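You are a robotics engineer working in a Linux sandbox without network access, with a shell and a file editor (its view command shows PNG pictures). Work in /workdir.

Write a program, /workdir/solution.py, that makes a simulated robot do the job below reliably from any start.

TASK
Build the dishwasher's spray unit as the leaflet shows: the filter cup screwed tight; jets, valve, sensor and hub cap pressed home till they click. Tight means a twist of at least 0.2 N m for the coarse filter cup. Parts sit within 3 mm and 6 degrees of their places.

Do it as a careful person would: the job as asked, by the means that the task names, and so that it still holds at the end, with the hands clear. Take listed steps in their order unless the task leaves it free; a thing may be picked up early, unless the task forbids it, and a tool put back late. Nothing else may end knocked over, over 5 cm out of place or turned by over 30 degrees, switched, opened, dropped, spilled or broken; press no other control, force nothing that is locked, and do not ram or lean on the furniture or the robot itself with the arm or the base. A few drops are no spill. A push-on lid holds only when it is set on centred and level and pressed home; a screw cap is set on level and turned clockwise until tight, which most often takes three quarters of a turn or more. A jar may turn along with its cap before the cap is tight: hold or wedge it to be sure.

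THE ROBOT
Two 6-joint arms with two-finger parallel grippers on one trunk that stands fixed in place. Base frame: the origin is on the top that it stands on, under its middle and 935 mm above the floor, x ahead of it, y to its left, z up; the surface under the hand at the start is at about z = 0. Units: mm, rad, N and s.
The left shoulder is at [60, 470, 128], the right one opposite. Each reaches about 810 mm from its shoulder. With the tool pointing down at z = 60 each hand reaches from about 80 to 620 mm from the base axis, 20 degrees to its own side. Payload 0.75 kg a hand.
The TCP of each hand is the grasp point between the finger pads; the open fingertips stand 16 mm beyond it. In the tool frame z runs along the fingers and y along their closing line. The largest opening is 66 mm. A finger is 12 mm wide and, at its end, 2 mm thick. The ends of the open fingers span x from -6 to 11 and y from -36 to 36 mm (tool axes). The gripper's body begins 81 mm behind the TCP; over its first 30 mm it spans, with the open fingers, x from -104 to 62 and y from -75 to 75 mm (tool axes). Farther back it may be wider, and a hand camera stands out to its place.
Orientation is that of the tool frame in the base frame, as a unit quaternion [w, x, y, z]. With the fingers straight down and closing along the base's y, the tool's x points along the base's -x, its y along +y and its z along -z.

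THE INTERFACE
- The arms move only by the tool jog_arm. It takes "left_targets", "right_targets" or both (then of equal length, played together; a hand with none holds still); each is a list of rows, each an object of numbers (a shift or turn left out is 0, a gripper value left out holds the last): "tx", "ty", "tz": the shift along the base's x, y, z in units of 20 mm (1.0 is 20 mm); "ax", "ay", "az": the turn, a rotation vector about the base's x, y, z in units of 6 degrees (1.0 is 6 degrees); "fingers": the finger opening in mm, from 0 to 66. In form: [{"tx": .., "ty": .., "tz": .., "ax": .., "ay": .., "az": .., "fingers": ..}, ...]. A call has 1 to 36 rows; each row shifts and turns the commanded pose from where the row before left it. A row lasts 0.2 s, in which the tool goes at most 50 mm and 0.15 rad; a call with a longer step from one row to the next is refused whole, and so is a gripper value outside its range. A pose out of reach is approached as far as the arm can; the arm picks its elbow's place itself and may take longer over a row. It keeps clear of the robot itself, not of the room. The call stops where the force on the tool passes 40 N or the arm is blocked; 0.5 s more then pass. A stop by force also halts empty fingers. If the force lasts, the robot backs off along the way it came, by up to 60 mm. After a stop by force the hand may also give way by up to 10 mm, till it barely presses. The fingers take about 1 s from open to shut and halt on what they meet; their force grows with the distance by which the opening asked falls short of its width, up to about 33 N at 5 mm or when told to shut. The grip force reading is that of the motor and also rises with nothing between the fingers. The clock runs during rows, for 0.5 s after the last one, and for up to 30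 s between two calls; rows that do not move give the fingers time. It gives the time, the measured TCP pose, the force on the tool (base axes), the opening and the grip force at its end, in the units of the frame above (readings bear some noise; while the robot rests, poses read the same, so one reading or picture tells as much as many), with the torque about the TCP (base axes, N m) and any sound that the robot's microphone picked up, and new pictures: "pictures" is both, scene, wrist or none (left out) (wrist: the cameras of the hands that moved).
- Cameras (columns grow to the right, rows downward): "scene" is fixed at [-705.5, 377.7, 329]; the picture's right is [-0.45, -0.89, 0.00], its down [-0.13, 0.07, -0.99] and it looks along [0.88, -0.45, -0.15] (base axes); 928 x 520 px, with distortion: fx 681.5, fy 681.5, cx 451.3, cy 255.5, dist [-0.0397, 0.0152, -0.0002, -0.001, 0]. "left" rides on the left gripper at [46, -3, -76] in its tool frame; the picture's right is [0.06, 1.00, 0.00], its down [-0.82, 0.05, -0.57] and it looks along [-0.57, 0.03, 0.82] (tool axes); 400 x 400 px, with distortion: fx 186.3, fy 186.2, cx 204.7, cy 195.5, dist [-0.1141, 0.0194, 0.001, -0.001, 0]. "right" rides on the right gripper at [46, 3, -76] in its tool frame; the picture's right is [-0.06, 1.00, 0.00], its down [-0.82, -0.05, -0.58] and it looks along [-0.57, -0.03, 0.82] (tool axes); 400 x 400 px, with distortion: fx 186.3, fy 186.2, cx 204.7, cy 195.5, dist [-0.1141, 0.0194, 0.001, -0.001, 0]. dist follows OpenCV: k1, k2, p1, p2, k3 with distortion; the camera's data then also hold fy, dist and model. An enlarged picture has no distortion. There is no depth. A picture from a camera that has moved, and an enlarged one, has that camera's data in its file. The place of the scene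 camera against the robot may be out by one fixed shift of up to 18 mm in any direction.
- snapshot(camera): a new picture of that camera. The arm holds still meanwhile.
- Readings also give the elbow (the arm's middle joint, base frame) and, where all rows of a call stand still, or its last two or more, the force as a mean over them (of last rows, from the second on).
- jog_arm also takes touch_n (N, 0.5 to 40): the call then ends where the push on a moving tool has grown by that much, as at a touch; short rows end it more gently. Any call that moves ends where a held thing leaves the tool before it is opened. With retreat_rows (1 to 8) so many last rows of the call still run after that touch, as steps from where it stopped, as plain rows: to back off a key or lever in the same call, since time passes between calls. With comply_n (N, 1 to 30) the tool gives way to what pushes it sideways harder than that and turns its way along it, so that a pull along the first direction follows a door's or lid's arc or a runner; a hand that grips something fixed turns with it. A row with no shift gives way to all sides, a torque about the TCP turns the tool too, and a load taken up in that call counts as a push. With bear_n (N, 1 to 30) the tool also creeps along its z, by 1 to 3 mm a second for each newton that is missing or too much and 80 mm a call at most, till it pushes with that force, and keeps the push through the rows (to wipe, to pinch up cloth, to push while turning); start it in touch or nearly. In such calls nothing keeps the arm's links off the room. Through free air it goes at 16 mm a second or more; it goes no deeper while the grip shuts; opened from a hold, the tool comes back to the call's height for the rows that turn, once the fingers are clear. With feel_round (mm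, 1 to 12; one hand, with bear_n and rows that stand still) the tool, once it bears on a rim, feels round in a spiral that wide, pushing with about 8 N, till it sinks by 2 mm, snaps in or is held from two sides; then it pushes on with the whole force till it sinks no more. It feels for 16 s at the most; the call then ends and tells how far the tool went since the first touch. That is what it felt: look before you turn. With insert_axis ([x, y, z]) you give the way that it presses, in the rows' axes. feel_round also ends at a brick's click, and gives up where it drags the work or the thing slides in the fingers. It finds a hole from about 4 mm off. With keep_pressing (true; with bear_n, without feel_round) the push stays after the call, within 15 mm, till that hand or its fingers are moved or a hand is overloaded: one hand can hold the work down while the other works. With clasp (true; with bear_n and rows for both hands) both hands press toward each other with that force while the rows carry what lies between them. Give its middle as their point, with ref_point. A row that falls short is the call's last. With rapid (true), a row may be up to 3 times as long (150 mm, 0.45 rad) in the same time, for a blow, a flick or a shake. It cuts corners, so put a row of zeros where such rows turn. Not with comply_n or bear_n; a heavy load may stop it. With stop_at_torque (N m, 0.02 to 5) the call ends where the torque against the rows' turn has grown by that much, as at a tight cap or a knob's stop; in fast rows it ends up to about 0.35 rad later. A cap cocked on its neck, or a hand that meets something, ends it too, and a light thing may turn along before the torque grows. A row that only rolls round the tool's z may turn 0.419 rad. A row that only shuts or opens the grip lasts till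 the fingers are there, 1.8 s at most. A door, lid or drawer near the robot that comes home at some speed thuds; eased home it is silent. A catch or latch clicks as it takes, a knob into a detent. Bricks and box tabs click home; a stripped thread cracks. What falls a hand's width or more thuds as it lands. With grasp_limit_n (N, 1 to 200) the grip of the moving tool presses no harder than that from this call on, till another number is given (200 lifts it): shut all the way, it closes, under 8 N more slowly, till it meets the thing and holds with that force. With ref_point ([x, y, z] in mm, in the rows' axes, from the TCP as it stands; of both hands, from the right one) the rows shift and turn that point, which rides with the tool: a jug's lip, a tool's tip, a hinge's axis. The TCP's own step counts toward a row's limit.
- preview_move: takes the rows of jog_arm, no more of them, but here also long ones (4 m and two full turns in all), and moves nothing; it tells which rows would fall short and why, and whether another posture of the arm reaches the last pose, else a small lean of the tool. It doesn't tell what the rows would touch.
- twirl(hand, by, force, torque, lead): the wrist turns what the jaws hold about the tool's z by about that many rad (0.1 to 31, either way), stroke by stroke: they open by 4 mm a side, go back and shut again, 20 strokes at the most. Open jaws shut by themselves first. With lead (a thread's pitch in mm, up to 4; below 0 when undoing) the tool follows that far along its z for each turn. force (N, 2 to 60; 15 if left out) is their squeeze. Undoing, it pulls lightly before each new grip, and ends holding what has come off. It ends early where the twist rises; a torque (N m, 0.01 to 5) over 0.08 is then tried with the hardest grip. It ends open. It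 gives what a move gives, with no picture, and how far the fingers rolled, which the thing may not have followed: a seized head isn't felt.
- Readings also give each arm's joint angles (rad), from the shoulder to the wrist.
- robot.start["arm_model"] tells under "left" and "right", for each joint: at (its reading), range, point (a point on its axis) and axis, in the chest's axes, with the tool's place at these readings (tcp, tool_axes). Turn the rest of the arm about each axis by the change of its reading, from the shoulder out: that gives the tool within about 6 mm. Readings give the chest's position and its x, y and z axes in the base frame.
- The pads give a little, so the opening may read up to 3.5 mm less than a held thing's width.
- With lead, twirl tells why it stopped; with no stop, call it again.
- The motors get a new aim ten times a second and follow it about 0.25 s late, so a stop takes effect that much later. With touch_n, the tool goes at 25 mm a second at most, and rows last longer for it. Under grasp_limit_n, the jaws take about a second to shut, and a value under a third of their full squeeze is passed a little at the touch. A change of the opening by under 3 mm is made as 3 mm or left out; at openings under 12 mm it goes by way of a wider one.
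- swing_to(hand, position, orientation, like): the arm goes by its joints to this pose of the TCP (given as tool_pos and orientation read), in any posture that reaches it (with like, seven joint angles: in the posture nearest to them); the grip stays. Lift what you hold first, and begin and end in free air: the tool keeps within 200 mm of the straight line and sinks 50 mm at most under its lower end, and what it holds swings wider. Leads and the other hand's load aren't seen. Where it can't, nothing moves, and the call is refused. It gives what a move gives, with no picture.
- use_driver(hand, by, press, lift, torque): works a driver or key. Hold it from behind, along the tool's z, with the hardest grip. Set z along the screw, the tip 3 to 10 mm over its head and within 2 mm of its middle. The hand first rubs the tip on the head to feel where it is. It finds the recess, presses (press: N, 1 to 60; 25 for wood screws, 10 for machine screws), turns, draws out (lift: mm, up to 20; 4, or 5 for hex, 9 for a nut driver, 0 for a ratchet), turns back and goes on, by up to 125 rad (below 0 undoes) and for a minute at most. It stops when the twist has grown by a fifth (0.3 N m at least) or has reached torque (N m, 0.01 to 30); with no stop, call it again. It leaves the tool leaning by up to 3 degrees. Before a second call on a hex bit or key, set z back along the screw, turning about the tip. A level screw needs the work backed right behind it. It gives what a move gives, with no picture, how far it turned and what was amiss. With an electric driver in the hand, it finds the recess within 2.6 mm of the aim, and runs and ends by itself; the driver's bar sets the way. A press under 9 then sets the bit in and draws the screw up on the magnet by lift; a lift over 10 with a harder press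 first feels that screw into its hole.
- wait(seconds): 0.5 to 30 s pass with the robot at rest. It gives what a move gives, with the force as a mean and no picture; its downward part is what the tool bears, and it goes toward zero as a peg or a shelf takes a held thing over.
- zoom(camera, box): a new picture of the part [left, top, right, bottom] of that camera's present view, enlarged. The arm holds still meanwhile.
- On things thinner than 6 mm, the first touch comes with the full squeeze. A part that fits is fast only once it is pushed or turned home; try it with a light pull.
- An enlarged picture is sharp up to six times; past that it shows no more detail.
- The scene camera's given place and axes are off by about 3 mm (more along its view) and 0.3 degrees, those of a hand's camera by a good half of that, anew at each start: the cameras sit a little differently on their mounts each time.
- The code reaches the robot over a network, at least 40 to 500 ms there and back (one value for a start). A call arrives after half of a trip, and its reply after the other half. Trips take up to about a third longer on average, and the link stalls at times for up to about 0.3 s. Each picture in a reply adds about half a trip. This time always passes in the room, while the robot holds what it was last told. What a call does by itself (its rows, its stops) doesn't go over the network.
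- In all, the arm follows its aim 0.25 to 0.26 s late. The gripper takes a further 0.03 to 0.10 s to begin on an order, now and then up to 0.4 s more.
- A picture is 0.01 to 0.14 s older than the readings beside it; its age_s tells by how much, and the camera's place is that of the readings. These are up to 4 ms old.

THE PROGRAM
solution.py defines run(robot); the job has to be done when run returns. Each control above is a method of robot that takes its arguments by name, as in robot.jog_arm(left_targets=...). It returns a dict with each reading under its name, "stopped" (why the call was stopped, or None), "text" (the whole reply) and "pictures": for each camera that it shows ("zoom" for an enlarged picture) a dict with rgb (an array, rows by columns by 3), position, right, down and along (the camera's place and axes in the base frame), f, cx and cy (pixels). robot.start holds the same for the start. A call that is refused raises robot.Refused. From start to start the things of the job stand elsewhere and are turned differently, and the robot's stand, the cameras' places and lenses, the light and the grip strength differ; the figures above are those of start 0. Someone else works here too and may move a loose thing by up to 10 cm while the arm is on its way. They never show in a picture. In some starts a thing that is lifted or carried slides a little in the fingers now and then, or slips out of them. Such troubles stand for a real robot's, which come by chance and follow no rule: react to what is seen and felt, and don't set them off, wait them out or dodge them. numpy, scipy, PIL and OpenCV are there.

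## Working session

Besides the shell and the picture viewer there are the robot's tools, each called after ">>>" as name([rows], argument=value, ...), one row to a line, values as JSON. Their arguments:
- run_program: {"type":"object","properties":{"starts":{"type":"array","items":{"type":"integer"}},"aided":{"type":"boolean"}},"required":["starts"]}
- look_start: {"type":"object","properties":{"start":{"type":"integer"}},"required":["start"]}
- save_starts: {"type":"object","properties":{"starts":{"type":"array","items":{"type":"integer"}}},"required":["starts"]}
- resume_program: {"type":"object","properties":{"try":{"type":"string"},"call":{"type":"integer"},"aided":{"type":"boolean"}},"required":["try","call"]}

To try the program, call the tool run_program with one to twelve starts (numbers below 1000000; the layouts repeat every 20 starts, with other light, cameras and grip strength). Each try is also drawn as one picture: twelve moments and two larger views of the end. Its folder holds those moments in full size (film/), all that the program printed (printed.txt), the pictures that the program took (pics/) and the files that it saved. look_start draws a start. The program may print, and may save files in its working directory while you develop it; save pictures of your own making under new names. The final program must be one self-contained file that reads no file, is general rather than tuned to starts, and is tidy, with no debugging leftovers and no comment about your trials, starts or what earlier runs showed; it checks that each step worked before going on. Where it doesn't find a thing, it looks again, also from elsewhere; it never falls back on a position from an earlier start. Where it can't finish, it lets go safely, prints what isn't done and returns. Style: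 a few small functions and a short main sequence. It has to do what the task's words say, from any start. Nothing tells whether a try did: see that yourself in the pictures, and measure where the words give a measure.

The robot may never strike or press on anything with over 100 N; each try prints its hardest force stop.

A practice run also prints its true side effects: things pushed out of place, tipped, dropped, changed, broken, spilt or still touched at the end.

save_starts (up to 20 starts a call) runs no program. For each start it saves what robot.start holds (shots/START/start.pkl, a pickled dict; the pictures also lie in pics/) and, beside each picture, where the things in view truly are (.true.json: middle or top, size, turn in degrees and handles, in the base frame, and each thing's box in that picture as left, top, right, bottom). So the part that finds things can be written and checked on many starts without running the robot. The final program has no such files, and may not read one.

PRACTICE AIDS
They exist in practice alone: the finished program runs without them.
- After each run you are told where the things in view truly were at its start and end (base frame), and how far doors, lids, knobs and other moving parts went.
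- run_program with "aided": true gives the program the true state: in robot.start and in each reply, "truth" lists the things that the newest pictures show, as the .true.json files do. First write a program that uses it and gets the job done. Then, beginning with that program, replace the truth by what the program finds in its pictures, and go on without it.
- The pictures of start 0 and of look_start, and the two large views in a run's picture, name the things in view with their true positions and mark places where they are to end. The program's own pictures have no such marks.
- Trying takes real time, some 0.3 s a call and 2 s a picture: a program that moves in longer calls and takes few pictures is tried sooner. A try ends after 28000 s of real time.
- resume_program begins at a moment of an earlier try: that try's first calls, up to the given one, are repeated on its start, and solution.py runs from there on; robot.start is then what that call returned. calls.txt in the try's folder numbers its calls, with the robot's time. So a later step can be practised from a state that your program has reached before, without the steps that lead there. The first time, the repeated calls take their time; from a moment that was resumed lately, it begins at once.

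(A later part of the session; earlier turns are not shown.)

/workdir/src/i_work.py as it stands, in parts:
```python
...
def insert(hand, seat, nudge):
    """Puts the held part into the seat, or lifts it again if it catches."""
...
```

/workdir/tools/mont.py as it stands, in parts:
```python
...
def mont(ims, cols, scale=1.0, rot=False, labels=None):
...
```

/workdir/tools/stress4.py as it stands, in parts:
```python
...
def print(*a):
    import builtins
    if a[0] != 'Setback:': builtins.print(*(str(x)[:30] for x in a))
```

View /workdir/runs/053_start136/film.png

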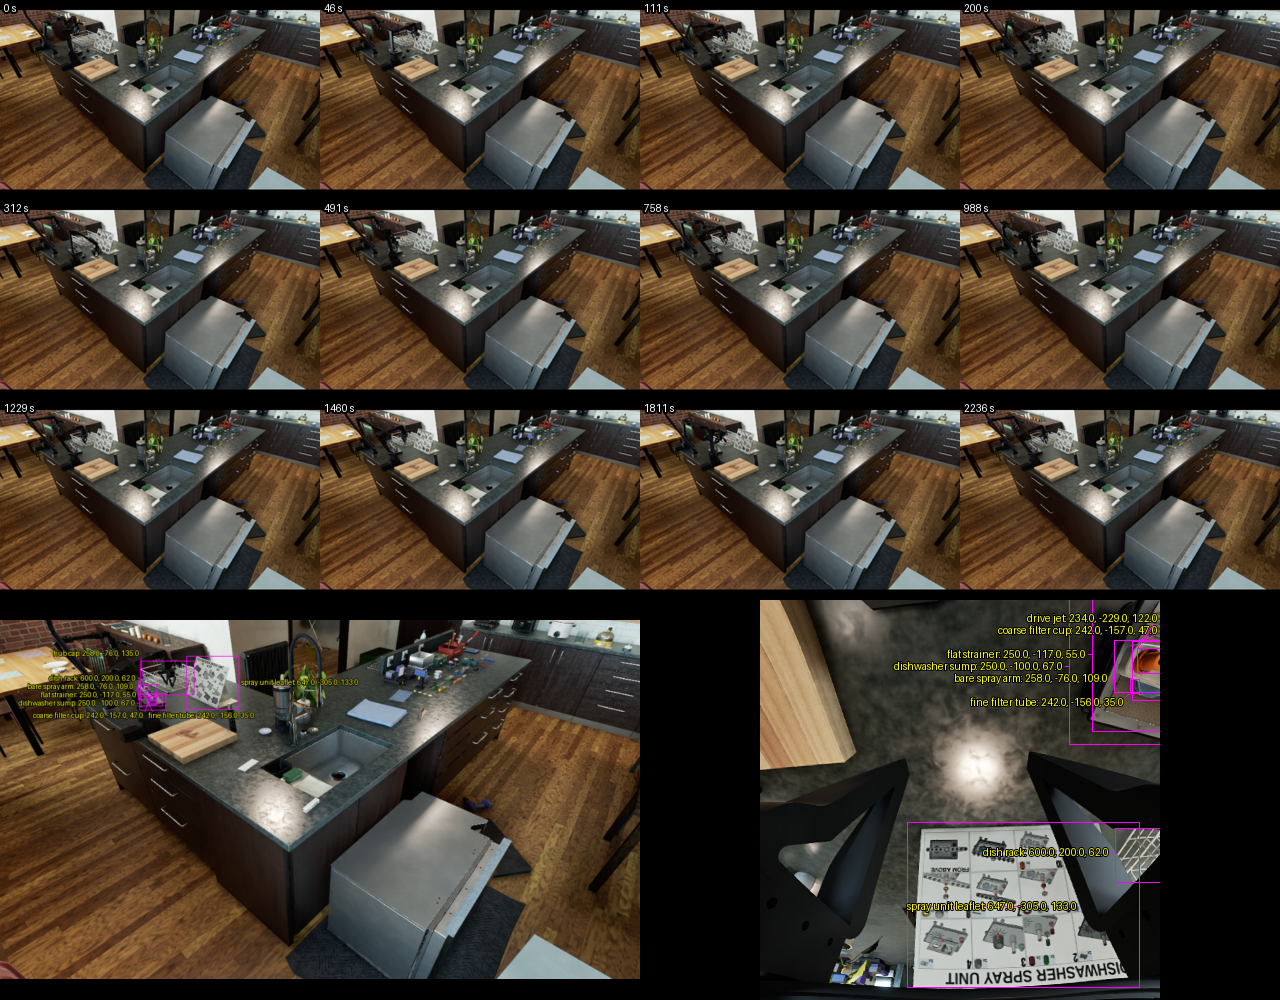

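```bash
cd /workdir; cmp solution.py old/final_v2.py && echo same; wc -l solution.py; ls runs | tail -15; ls runs/053_start136/pics | sort -n | tail -12; cat tools/mont.py
```

```text
same
1866 solution.py
050_start129
051_start121
052_start103
053_start136
053_start137
053_start138
053_start139
053_start140
053_start141
053_start142
053_start143
053_start144
053_start145
053_start146
053_start147
1001_zoom.json
1001_zoom.png
1002_right.json
1002_right.png
1003_zoom.json
1003_zoom.png
1022_right.json
1022_right.png
1023_zoom.json
1023_zoom.png
1024_right.json
1024_right.png
import sys, cv2, numpy as np
def mont(ims, cols, scale=1.0, rot=False, labels=None):
    out=[]
    for i,im in enumerate(ims):
        name=None
        if isinstance(im,str):
            name=im.split('/')[-1][:-4]; im=cv2.imread(im)
        if rot: im=cv2.rotate(im,cv2.ROTATE_180)
        if scale!=1: im=cv2.resize(im,None,fx=scale,fy=scale,interpolation=cv2.INTER_CUBIC if scale>1 else cv2.INTER_AREA)
        im=im.copy()
        if labels: name=labels[i]
        if name:
            cv2.putText(im,name,(3,12),0,0.4,(0,0,0),3); cv2.putText(im,name,(3,12),0,0.4,(0,255,255),1)
        out.append(im)
    h=max(i.shape[0] for i in out); w=max(i.shape[1] for i in out)
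    rows=(len(out)+cols-1)//cols
    M=np.zeros((rows*h,cols*w,3),np.uint8)
    for k,im in enumerate(out):
        r,c=divmod(k,cols); M[r*h:r*h+im.shape[0],c*w:c*w+im.shape[1]]=im
    return M
if __name__=='__main__':
    o,cols,scale,rot=sys.argv[1:5]
    cv2.imwrite(o,mont(sys.argv[5:],int(cols),float(scale),rot=='1'))
```

```bash
cd /workdir; for s in 136 137 138 139 140 141 142 143 144 145 146 147; do echo -n "$s: "; ls runs/053_start$s/pics | grep png | sort -n | tail -6 | tr '\n' ' '; echo; done; ls runs/053_start136; ls runs/053_start136/film; tail -20 runs/053_start136/calls.txt | cut -c1-200
```

```text
136: 1001_zoom.png 1002_right.png 1003_zoom.png 1022_right.png 1023_zoom.png 1024_right.png 
137: 973_zoom.png 974_left.png 975_zoom.png 994_right.png 995_zoom.png 996_right.png 
138: 1025_zoom.png 1026_left.png 1027_zoom.png 1045_right.png 1046_zoom.png 1047_right.png 
139: 1049_zoom.png 1050_right.png 1051_zoom.png 1068_right.png 1069_zoom.png 1070_right.png 
140: 1081_zoom.png 1082_left.png 1083_zoom.png 1102_right.png 1103_zoom.png 1104_right.png 
141: 954_left.png 955_zoom.png 956_zoom.png 972_right.png 973_zoom.png 974_right.png 
142: 928_zoom.png 929_right.png 930_zoom.png 950_right.png 951_zoom.png 952_right.png 
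143: 1061_zoom.png 1062_right.png 1063_zoom.png 1081_right.png 1082_zoom.png 1083_right.png 
144: 885_zoom.png 886_right.png 887_zoom.png 906_right.png 907_zoom.png 908_right.png 
145: 968_zoom.png 969_right.png 970_zoom.png 987_right.png 988_zoom.png 989_right.png 
146: 931_zoom.png 932_right.png 933_zoom.png 947_right.png 948_zoom.png 949_right.png 
147: 1002_zoom.png 1003_right.png 1004_zoom.png 1019_right.png 1020_zoom.png 1021_right.png 
calls.txt
film
film.png
pics
printed.txt
solution.py
00_0s.png
01_46s.png
02_111s.png
03_200s.png
04_312s.png
05_491s.png
06_758s.png
07_988s.png
08_1229s.png
09_1460s.png
10_1811s.png
11_2236s.png
942 2201.3 s jog_arm
943 2202.8 s jog_arm
944 2205.3 s jog_arm
945 2206.6 s jog_arm
946 2207.9 s jog_arm
947 2209.2 s jog_arm
948 2210.5 s jog_arm
949 2211.8 s jog_arm
950 2213.2 s jog_arm
951 2214.5 s jog_arm
952 2215.6 s jog_arm
953 2218.3 s jog_arm
954 2221.5 s jog_arm
955 2225.1 s jog_arm
956 2229.9 s jog_arm
957 2230.1 s snapshot
958 2230.5 s zoom
959 2231.1 s snapshot
960 2232.2 s jog_arm
961 2236.1 s jog_arm
```

```bash
cd /workdir; tail -130 solution.py
```

```text
    hand = take_to_turn(bench, arm, angle, 8)
    hand.glide(rolled(hand.tool, angle))
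    let_go(hand)
    arm.move_to(moved(arm.pose, np.r_[0, 0, 0, angle * Z]))


def straighten_arm(bench):
    """Turns the spray arm back along the sump if it has swung round on its hub."""
    arm = bench.fitted(ARM)
    for _ in range(4):
        hand = go_over(bench, arm.at + 90 * Z, arm)
        sight_guide(hand, SUMP, (0, 0, DECK))
        sight_arm(hand, 0.35)
        if abs(arm_angle(bench)) < 2.5 * DEG:
            return
        turn_arm(bench, arm_angle(bench))
    raise Trouble('the spray arm does not lie along the sump')


def swing_aside(bench, angle):
    """Turns the spray arm off what may have dropped under it: to that angle to the sump, or as far as there is room."""
    arm, space = bench.fitted(ARM), Space(bench.hands[0], without=bench.sump.family())
    free = takewhile(lambda turn: space.distance(put(arm.pose @ pose(turn=turn * Z), ARM.points)).min() > 2,
                     steps(0, arm_angle(bench) + angle, 0.1))
    turn_arm(bench, max(free, key=abs, default=0))


# ---------------------------------------------------------------- the job

def free_hands(bench):
    """Puts back what a hand still holds, and takes both hands out of the way."""
    for hand in bench.hands:
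        if hand.held and not holds(hand, hand.held.shape.span(hand.grasp)):
            bench.loose.remove(hand.held)
            hand.held = None
        if not hand.held and hand.opening > 5:
            hand.grip(min(hand.opening + 10, 66))
    first, second = sorted(bench.hands, key=lambda hand: hand.opening < 5)
    with suppress(Trouble):
        park(first)
    park(second)
    park(first)
    for hand in bench.hands:
        if hand.held:
            travel(hand, up(hand.picked_at @ hand.grasp, RISE))
            set_down(hand, hand.picked_at, hand.held.floor)
            park(hand)


def take_stock(bench, headings):
    """Frees the hands and looks for what is missing: the more setbacks in a row, the less it takes as known."""
    free_hands(bench)
    if not bench.sump:
        survey(bench, next(headings))
    elif bench.setbacks > 1 or any(map(bench.lacks, KIT)):
        if bench.setbacks % 3 == 0:
            bench.loose.clear()
        if bench.setbacks > 1:
            with suppress(Trouble):
                search_seats(bench)
        if bench.setbacks in (3, 5) and bench.fitted(ARM):
            with suppress(Trouble):
                swing_aside(bench, 0.9 * (4 - bench.setbacks))
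        search(bench, next(headings))


def doubt_clicks(bench):
    """After a pop, the part that went in last and the hub cap have to be pressed again."""
    parts = [part for part in bench.sump.family()[1:] if part.seat.fit == 'click']
    for part in parts[-2:] if len(parts) > 3 else parts[-1:]:
        part.was_home, part.is_home, part.presses = part.was_home or part.is_home, False, 0


def make_way(bench, seat):
    """Does what eases the filling of this seat and of the later ones."""
    if norm((bench.sump.at - bench.site)[:2]) > 25 and not bench.fitted(SEAL):
        slide_back(bench)
        search(bench, 0)
    if seat.shape is ARM:
        clear_away(bench)
    if seat.guide is ARM and abs(arm_angle(bench)) > 10 * DEG and bench.setbacks < 3:
        straighten_arm(bench)


def advance(bench):
    """Takes the next step of the leaflet. Tells whether the job is done."""
    if 'pop' in bench.heard:
        doubt_clicks(bench)
    bench.heard, bench.errand = '', None
    unfastened, seats = [part for part in bench.sump.family() if not part.is_home], next_seats(bench)
    if unfastened:
        (screw_tight if unfastened[-1].seat.fit == 'screw' else press_home)(bench, unfastened[-1])
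    elif seats:
        if bench.setbacks < 5:
            make_way(bench, seats[0])
        bench.site = bench.sump.at
        install(bench, seats)
    else:
        straighten_arm(bench)
        free_hands(bench)
    return not (unfastened or seats or 'pop' in bench.heard)


def give_up(bench):
    for _ in range(3):
        with suppress(Trouble):
            free_hands(bench)
    done = [thing.seat for thing in bench.things if thing.is_home]
    print('Not done:', ', '.join(seat.shape.name for seat in SEATS if seat not in done) or 'turning the spray arm along the sump')


def run(robot):
    bench, headings = Bench(robot), cycle((0, 0, 0.8, -0.8))
    for _ in range(80):
        try:
            if bench.setbacks or not bench.sump:
                take_stock(bench, headings)
            if advance(bench):
                print('The spray unit is built.')
                return
            bench.setbacks = bench.daring = 0
        except (Trouble, robot.Refused) as trouble:
            print('Setback:', trouble)
            if bench.errand:
                bench.errand[0].mishaps.append(bench.errand[1])
            bench.daring = min(bench.daring + 9 * isinstance(trouble, NoRoom), 27)
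            bench.setbacks += 1
            if bench.setbacks > 7:
                break
    give_up(bench)
```

```bash
cd /workdir; F=""; Z=""; for s in 136 137 138 139 140 141 142 143 144 145 146 147; do d=runs/053_start$s/pics; F="$F $d/$(ls $d | grep -E '_(left|right).png' | sort -n | tail -1)"; Z="$Z $d/$(ls $d | grep -E '_zoom.png' | sort -n | tail -1)"; done; python tools/mont.py /tmp/end_a.png 4 1 1 $F; python tools/mont.py /tmp/end_z.png 4 0.6 1 $Z; python -c "
import cv2
print(cv2.imread('/tmp/end_a.png').shape, cv2.imread('/tmp/end_z.png').shape)"
```

```text
(1200, 1600, 3) (720, 960, 3)
```

View /tmp/end_a.png

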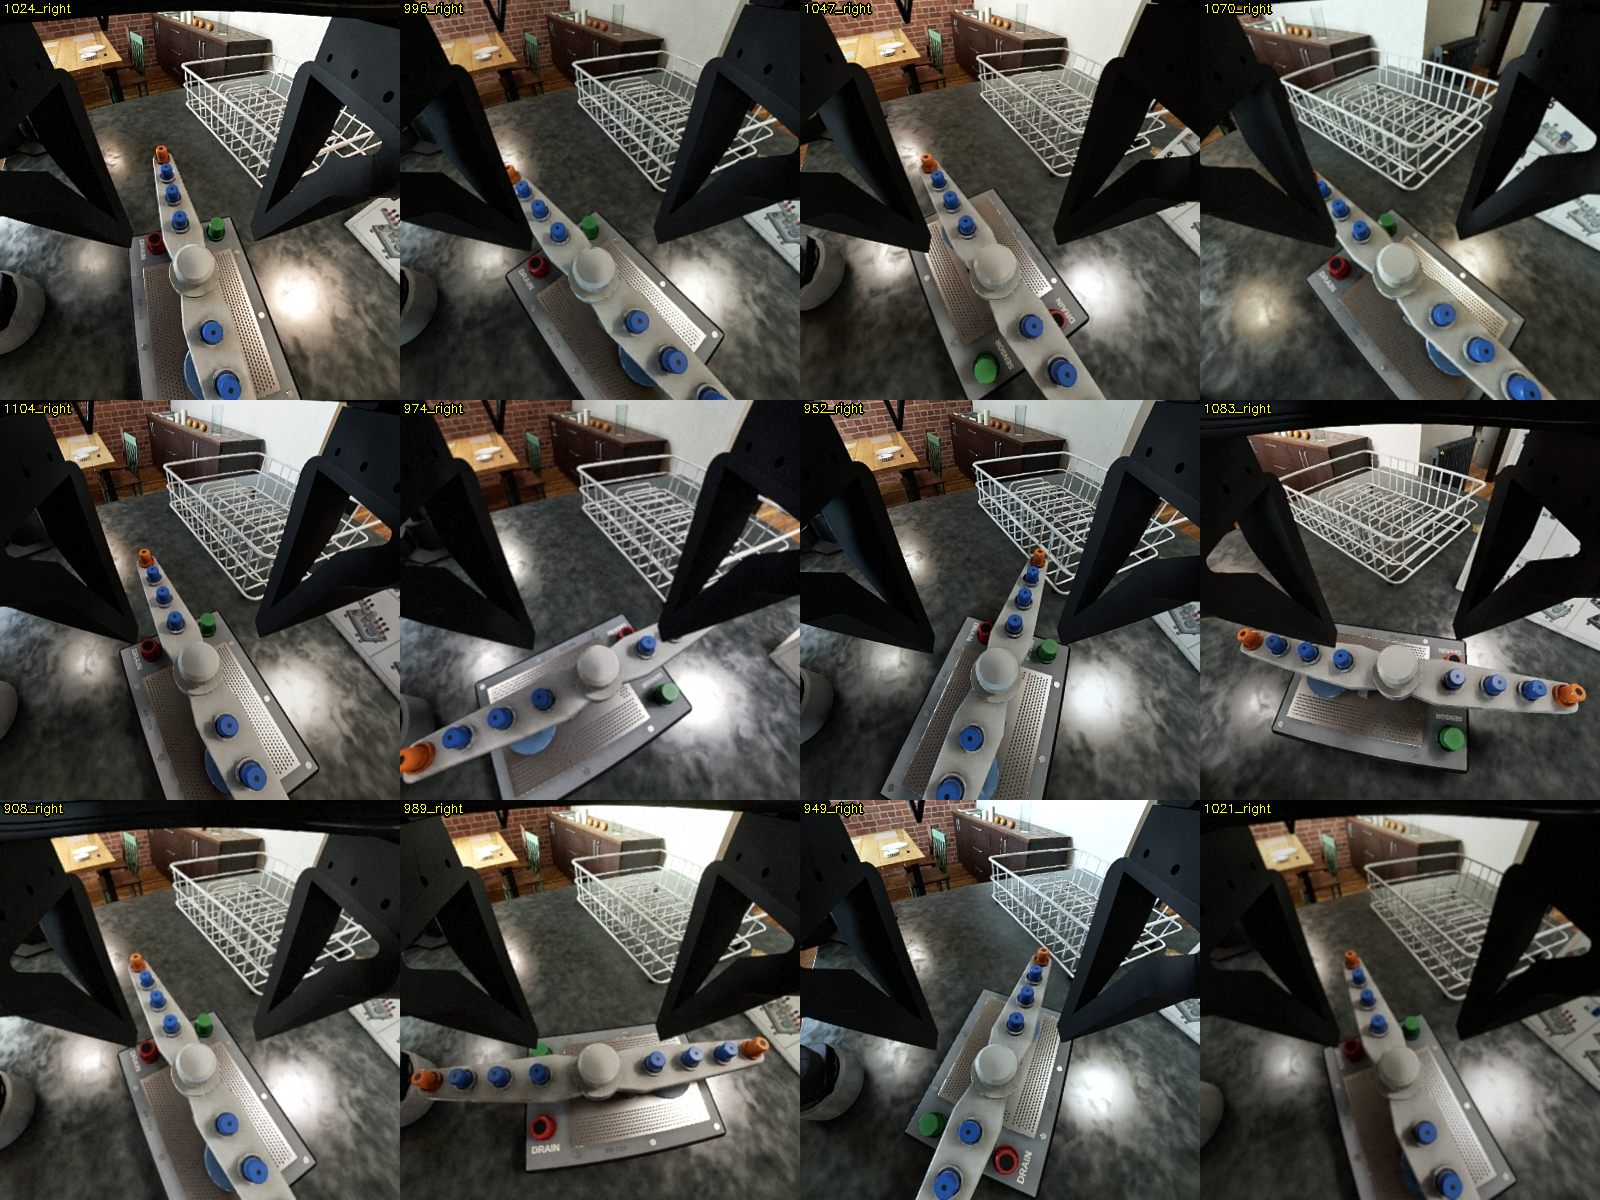

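```bash
cd /workdir; cat > /tmp/ends.py <<'E'
import cv2, glob, numpy as np, sys
sys.path.insert(0,'tools')
from mont import mont
ims=[];labs=[]
for s in range(136,148):
    f=sorted(glob.glob(f'runs/053_start{s}/film/*.png'))[-1]
    im=cv2.imread(f)
    hsv=cv2.cvtColor(im,cv2.COLOR_BGR2HSV)
    m=((hsv[...,0]>100)&(hsv[...,0]<120)&(hsv[...,1]>140)&(hsv[...,2]>70))
    m[:200]=0; m[400:]=0; m[:,:300]=0; m[:,700:]=0
    ys,xs=np.nonzero(m)
    cx,cy=int(np.median(xs)),int(np.median(ys))
    print(s,f,im.shape,cx,cy,len(xs))
    ims.append(im[cy-30:cy+60,cx-100:cx+100]); labs.append(str(s))
cv2.imwrite('/tmp/end_s.png',mont(ims,3,3,False,labs))
E
python /tmp/ends.py
```

```text
numpy/_core/fromnumeric.py:3860: RuntimeWarning: Mean of empty slice.
  return _methods._mean(a, axis=axis, dtype=dtype,
numpy/_core/_methods.py:144: RuntimeWarning: invalid value encountered in scalar divide
  ret = ret.dtype.type(ret / rcount)
Traceback (most recent call last):
  File "/tmp/ends.py", line 12, in <module>
    cx,cy=int(np.median(xs)),int(np.median(ys))
          ~~~^^^^^^^^^^^^^^^
ValueError: cannot convert float NaN to integer
```

View /tmp/end_s.png

```text
The path /tmp/end_s.png does not exist. Please provide a valid path.
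```

View /workdir/runs/053_start136/film/11_2236s.png

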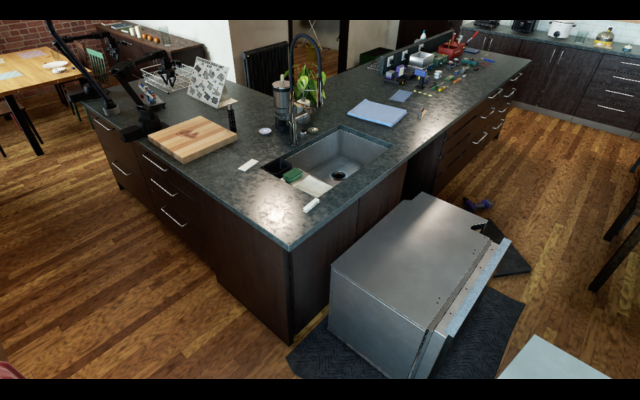

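```bash
cd /workdir; for s in 136 137 138 141; do echo -n "$s: "; ls runs/053_start$s/pics | grep -E '(left|right|scene).png' | sort -n | tail -16 | tr '\n' ' '; echo; done; grep -n "def install" -A75 solution.py
```

```text
136: 626_left.png 636_right.png 668_right.png 677_left.png 766_right.png 775_left.png 845_left.png 854_right.png 905_left.png 912_right.png 943_right.png 950_left.png 995_left.png 1002_right.png 1022_right.png 1024_right.png 
137: 628_right.png 636_left.png 685_right.png 692_left.png 738_left.png 747_right.png 811_left.png 818_right.png 863_left.png 871_right.png 916_left.png 923_right.png 967_right.png 974_left.png 994_right.png 996_right.png 
138: 837_right.png 839_right.png 841_right.png 843_right.png 845_right.png 847_right.png 875_left.png 884_right.png 930_left.png 938_right.png 979_left.png 988_right.png 1019_right.png 1026_left.png 1045_right.png 1047_right.png 
141: 671_right.png 701_right.png 709_left.png 739_right.png 748_left.png 782_right.png 791_left.png 837_right.png 844_left.png 862_left.png 886_right.png 893_left.png 944_right.png 954_left.png 972_right.png 974_right.png 
1562:def install(bench, seats):
1563-    bring(bench, [part for part in bench.loose if part.shape is seats[0].shape], [seated(bench, seat) for seat in seats])
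1564-
1565-
1566-def clear_away(bench):
1567-    """Moves those loose parts into the open that the spray arm would shut in."""
1568-    for part in [part for part in bench.loose if part.shape is not ARM and not stays_in_reach(bench, part, part)]:
1569-        clutter = cKDTree(np.vstack([bench.clutter] + [fixture.points for fixture in FIXTURES]))
1570-        bring(bench, [part], [place for place in resting_places(bench, part)
1571-                              if norm(place.at - bench.sump.at) > 260 and clutter.query(place.at)[0] > 150])
1572-
1573-
1574-def pressing_pose(bench, part):
1575-    """The hand, and its pose, with which the fingertips best rest on a part in its seat: across its hinge if they can."""
1576-    seat, options = part.seat, []
1577-    for hand in bench.hands:
1578-        space, help_cost = space_at(hand, seat, part)
1579-        for slant in (0, 18, 33):
1580-            tools = touches(part.at + (part.shape.height - 10) * Z, [slant])
1581-            for chosen, extra in (abs(tools[:, :3, 1] @ part.hinge) < 0.4, 0), (..., 25):
1582-                tool, cost = space.easiest(tools[chosen], part.shape.gape(np.eye(4)), RISE + seat.mouth + 10)
1583-                options.append((cost + help_cost + slant + extra, hand, tool))
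1584-    cost, hand, tool = min(options, key=lambda option: option[0])
1585-    if cost == np.inf:
1586-        raise NoRoom('no room to press the %s' % part.shape.name)
1587-    return hand, up(tool, 10)
1588-
1589-
1590-def squeeze_upright(bench, part):
1591-    """Grips a part that sticks in its seat. Returns the hand, and its pose with the fingertips on the part once that is home."""
1592-    seat, shape, (hand, goal) = part.seat, part.shape, pressing_pose(bench, part)
1593-    expected, gape = part.at, shape.gape(np.eye(4))
1594-    go_to_work(hand, up(goal, RISE + seat.mouth), seat, wide(gape))
1595-    goal = moved(goal, put(sight_guide(hand, seat.guide, np.add(seat.at, seat.mouth * Z)), seat.at) - expected)
1596-    hand.settle(up(goal, seat.mouth + 5), 1, 2, stride=10, fingers=gape)
1597-    hand.settle(up(goal, seat.mouth - 3 - shape.height + shape.grip[2] - shape.bite), 0.7, 3, stride=5)
1598-    hand.grip(0, grasp_limit_n=min(shape.squeeze, 15))
1599-    part.hinge, part.presses = goal[:3, 1], part.presses + 1
1600-    return hand, goal
1601-
1602-
1603-def take_out(hand, part):
1604-    """Lifts a part that is gripped in its seat, to be set down in the open and taken anew."""
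1605-    bench, hold = hand.bench, Hold(hand, inv(part.pose) @ hand.tool)
1606-    place = plan(bench, part, [hold], resting_places(bench, part))[1]
1607-    hand.picked_at = easiest_tool(hand, hold.tools(place), part.shape.gape(hold.grasp), part) @ inv(hold.grasp)
1608-    hand.grip(0, grasp_limit_n=200)
1609-    hand.glide(up(hand.tool, RISE), 6)
1610-    if holds(hand, part.shape.width):
1611-        hand.held, hand.grasp = Thing(part.shape, part.pose, sureness=-1), hold.grasp
1612-        bench.fitted(part.seat.guide).bears.remove(part)
1613-        bench.loose.append(hand.held)
1614-
1615-
1616-def press_home(bench, part):
1617-    """Presses a part home with the fingertips set apart. One that has just failed to click this way is taken out."""
1618-    seat, shape, (hand, goal) = part.seat, part.shape, squeeze_upright(bench, part)
1619-    if seat.fit == 'click' and part.presses % 2 == 0 and holds(hand, shape.width) and 'snap' not in bench.heard:
1620-        take_out(hand, part)
1621-        raise Trouble('the %s does not click' % shape.name)
1622-    is_upright, may_be_mute = hand.opening < shape.width + 1.5, seat.fit == 'tight' or part.was_home
1623-    hand.grip(shape.gape(np.eye(4)), grasp_limit_n=200)
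1624-    hand.glide(up(goal, seat.mouth + 5), 6)
1625-    if is_upright:
1626-        hand.grip(shape.width * (0.8 if seat.fit == 'tight' else 0.45))
1627-        lower(hand, goal, seat.mouth, 4)
1628-        part.is_home = press(hand, seat, goal, 30 if part.was_home else 36) or may_be_mute and abs(hand.above(goal)) < 2.5
1629-    if hand.above(goal) < -2.5 and not part.is_home:
1630-        bench.fitted(seat.guide).bears.remove(part)
1631-    hand.glide(up(goal, seat.mouth + 20), 9)
1632-    lift_prop(hand.other, seat)
1633-    if not part.is_home:
1634-        raise Trouble('the %s is not home' % shape.name)
1635-
1636-
1637-def take_to_turn(bench, part, angle, squeeze):
```

```bash
cd /workdir; python -c "
import cv2
for s in range(136,148): print(s, cv2.imread(f'runs/053_start{s}/film.png').shape)
"; for s in 136 137 138 139 140 141 142 143 144 145 146 147; do echo "== $s"; cat runs/053_start$s/printed.txt; done; grep -n "^SEATS" -A22 solution.py
```

```text
136 (1000, 1280, 3)
137 (1000, 1280, 3)
138 (1000, 1280, 3)
139 (1000, 1280, 3)
140 (1000, 1280, 3)
141 (1000, 1280, 3)
142 (1000, 1280, 3)
143 (1000, 1280, 3)
144 (1000, 1280, 3)
145 (1000, 1280, 3)
146 (1000, 1280, 3)
147 (1000, 1280, 3)
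== 136
Setback: no way to take the spray arm to its place
Setback: no way to take the spray arm to its place
Setback: the wash jet does not get to its place
The spray unit is built.
== 137
Setback: the filter tube is not where it was
The spray unit is built.
== 138
Setback: the filter cup is not as it was in the fingers
Setback: stopped in row 5 (left hand): the held thing left the tool; the commanded pose is now the measured one
The spray unit is built.
== 139
Setback: the sump is not seen well enough
The spray unit is built.
== 140
Setback: the wash jet is not where it was
Setback: no way to take the spray arm to its place
Setback: no way to take the spray arm to its place
Setback: no way to take the spray arm to its place
The spray unit is built.
== 141
Setback: the left hand did not arrive
Setback: the left hand did not arrive
Setback: the spray arm is not where it was
The spray unit is built.
== 142
The spray unit is built.
== 143
Setback: the sump is not seen well enough
The spray unit is built.
== 144
The spray unit is built.
== 145
The spray unit is built.
== 146
The spray unit is built.
== 147
Setback: the sump is not seen well enough
The spray unit is built.
1234:SEATS = [Seat(SENSOR, SUMP, (*SENSOR_PORT, 45.2), 6.8, 'click'), Seat(VALVE, SUMP, (*VALVE_PORT, 45.2), 6.8, 'click'),
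1235-         Seat(TUBE, SUMP, (WELL, 0, 11.7), 32.3), Seat(STRAINER, SUMP, (0, 0, 44.5), 90.5, ledges=(37.5, 14.2)),
1236-         Seat(CUP, TUBE, (0, 0, 4.7), 42.3, 'screw'),
1237-         Seat(SEAL, SUMP, (0, 0, 82), 53, 'tight'), Seat(BEARING, SUMP, (0, 0, 90.3), 44.7), Seat(ARM, SUMP, (0, 0, 100.5), 34.5),
1238-         Seat(THRUST, SUMP, (0, 0, 118.5), 16.5), Seat(CAP, SUMP, (0, 0, 126.5), 8.5, 'click'),
1239-         *(Seat(WASH_JET, ARM, (x, 0, 13), 5.3, 'click') for x in INNER_SOCKETS),
1240-         *(Seat(DRIVE_JET, ARM, (x, 0, 13), 5.3, 'click') for x in END_SOCKETS)]
1241-
1242-
1243-def next_seats(bench):
1244-    """The free seats for the kind of part that comes next."""
1245-    free = [seat for seat in SEATS if all(thing.seat is not seat for thing in bench.things)]
1246-    return [seat for seat in free if seat.shape is free[0].shape]
1247-
1248-
1249-def seated(bench, seat, **state):
1250-    """The seat's part as it is to sit."""
1251-    return Thing(seat.shape, seat.frame(bench.fitted(seat.guide).pose), seat=seat, **state)
1252-
1253-
1254-@dataclass(eq=False)
1255-class Hold:
1256-    hand: Hand
```

View /workdir/runs/053_start138/film.png

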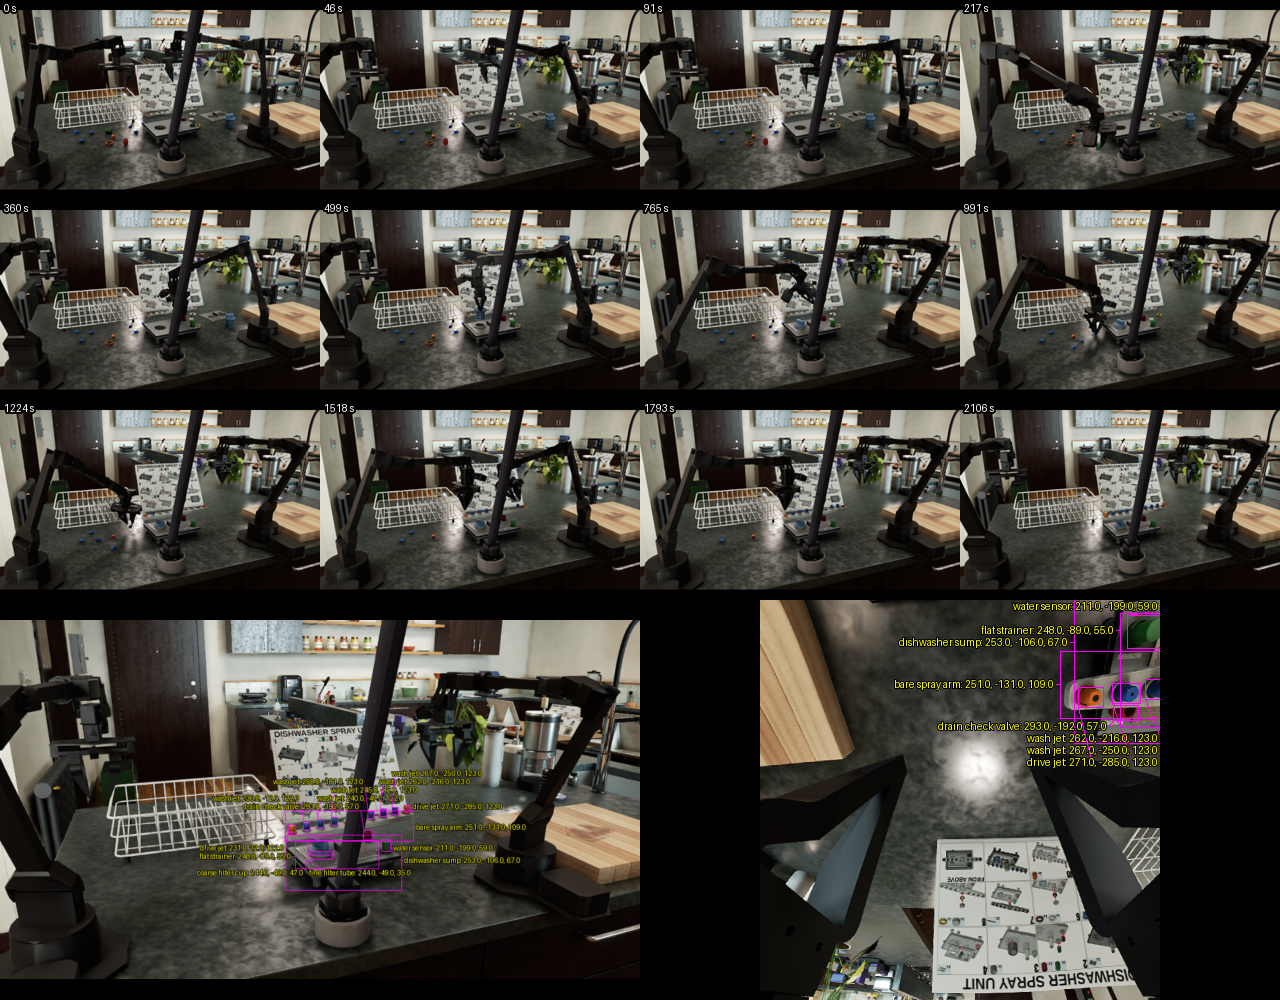

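```bash
cd /workdir; cat > /tmp/ends.py <<'E'
import cv2, glob, numpy as np, sys
sys.path.insert(0,'tools')
from mont import mont
ims=[];labs=[]
for s in range(136,148):
    im=cv2.imread(f'runs/053_start{s}/film.png')[600:]
    ims.append(im); labs.append(str(s))
    print(s, cv2.imread(sorted(glob.glob(f'runs/053_start{s}/film/*.png'))[-1]).shape)
for k in range(3):
    cv2.imwrite(f'/tmp/end_s{k}.png',mont(ims[4*k:4*k+4],1,1,False,labs[4*k:4*k+4]))
ims=[cv2.resize(cv2.imread(sorted(glob.glob(f'runs/053_start{s}/film/*.png'))[-1]),(464,280)) for s in range(136,148)]
cv2.imwrite('/tmp/end_f.png',mont(ims,3,1,False,labs))
E
python /tmp/ends.py
```

```text
136 (400, 640, 3)
137 (400, 640, 3)
138 (400, 640, 3)
139 (400, 640, 3)
140 (400, 640, 3)
141 (400, 640, 3)
142 (400, 640, 3)
143 (400, 640, 3)
144 (400, 640, 3)
145 (400, 640, 3)
146 (400, 640, 3)
147 (400, 640, 3)
```

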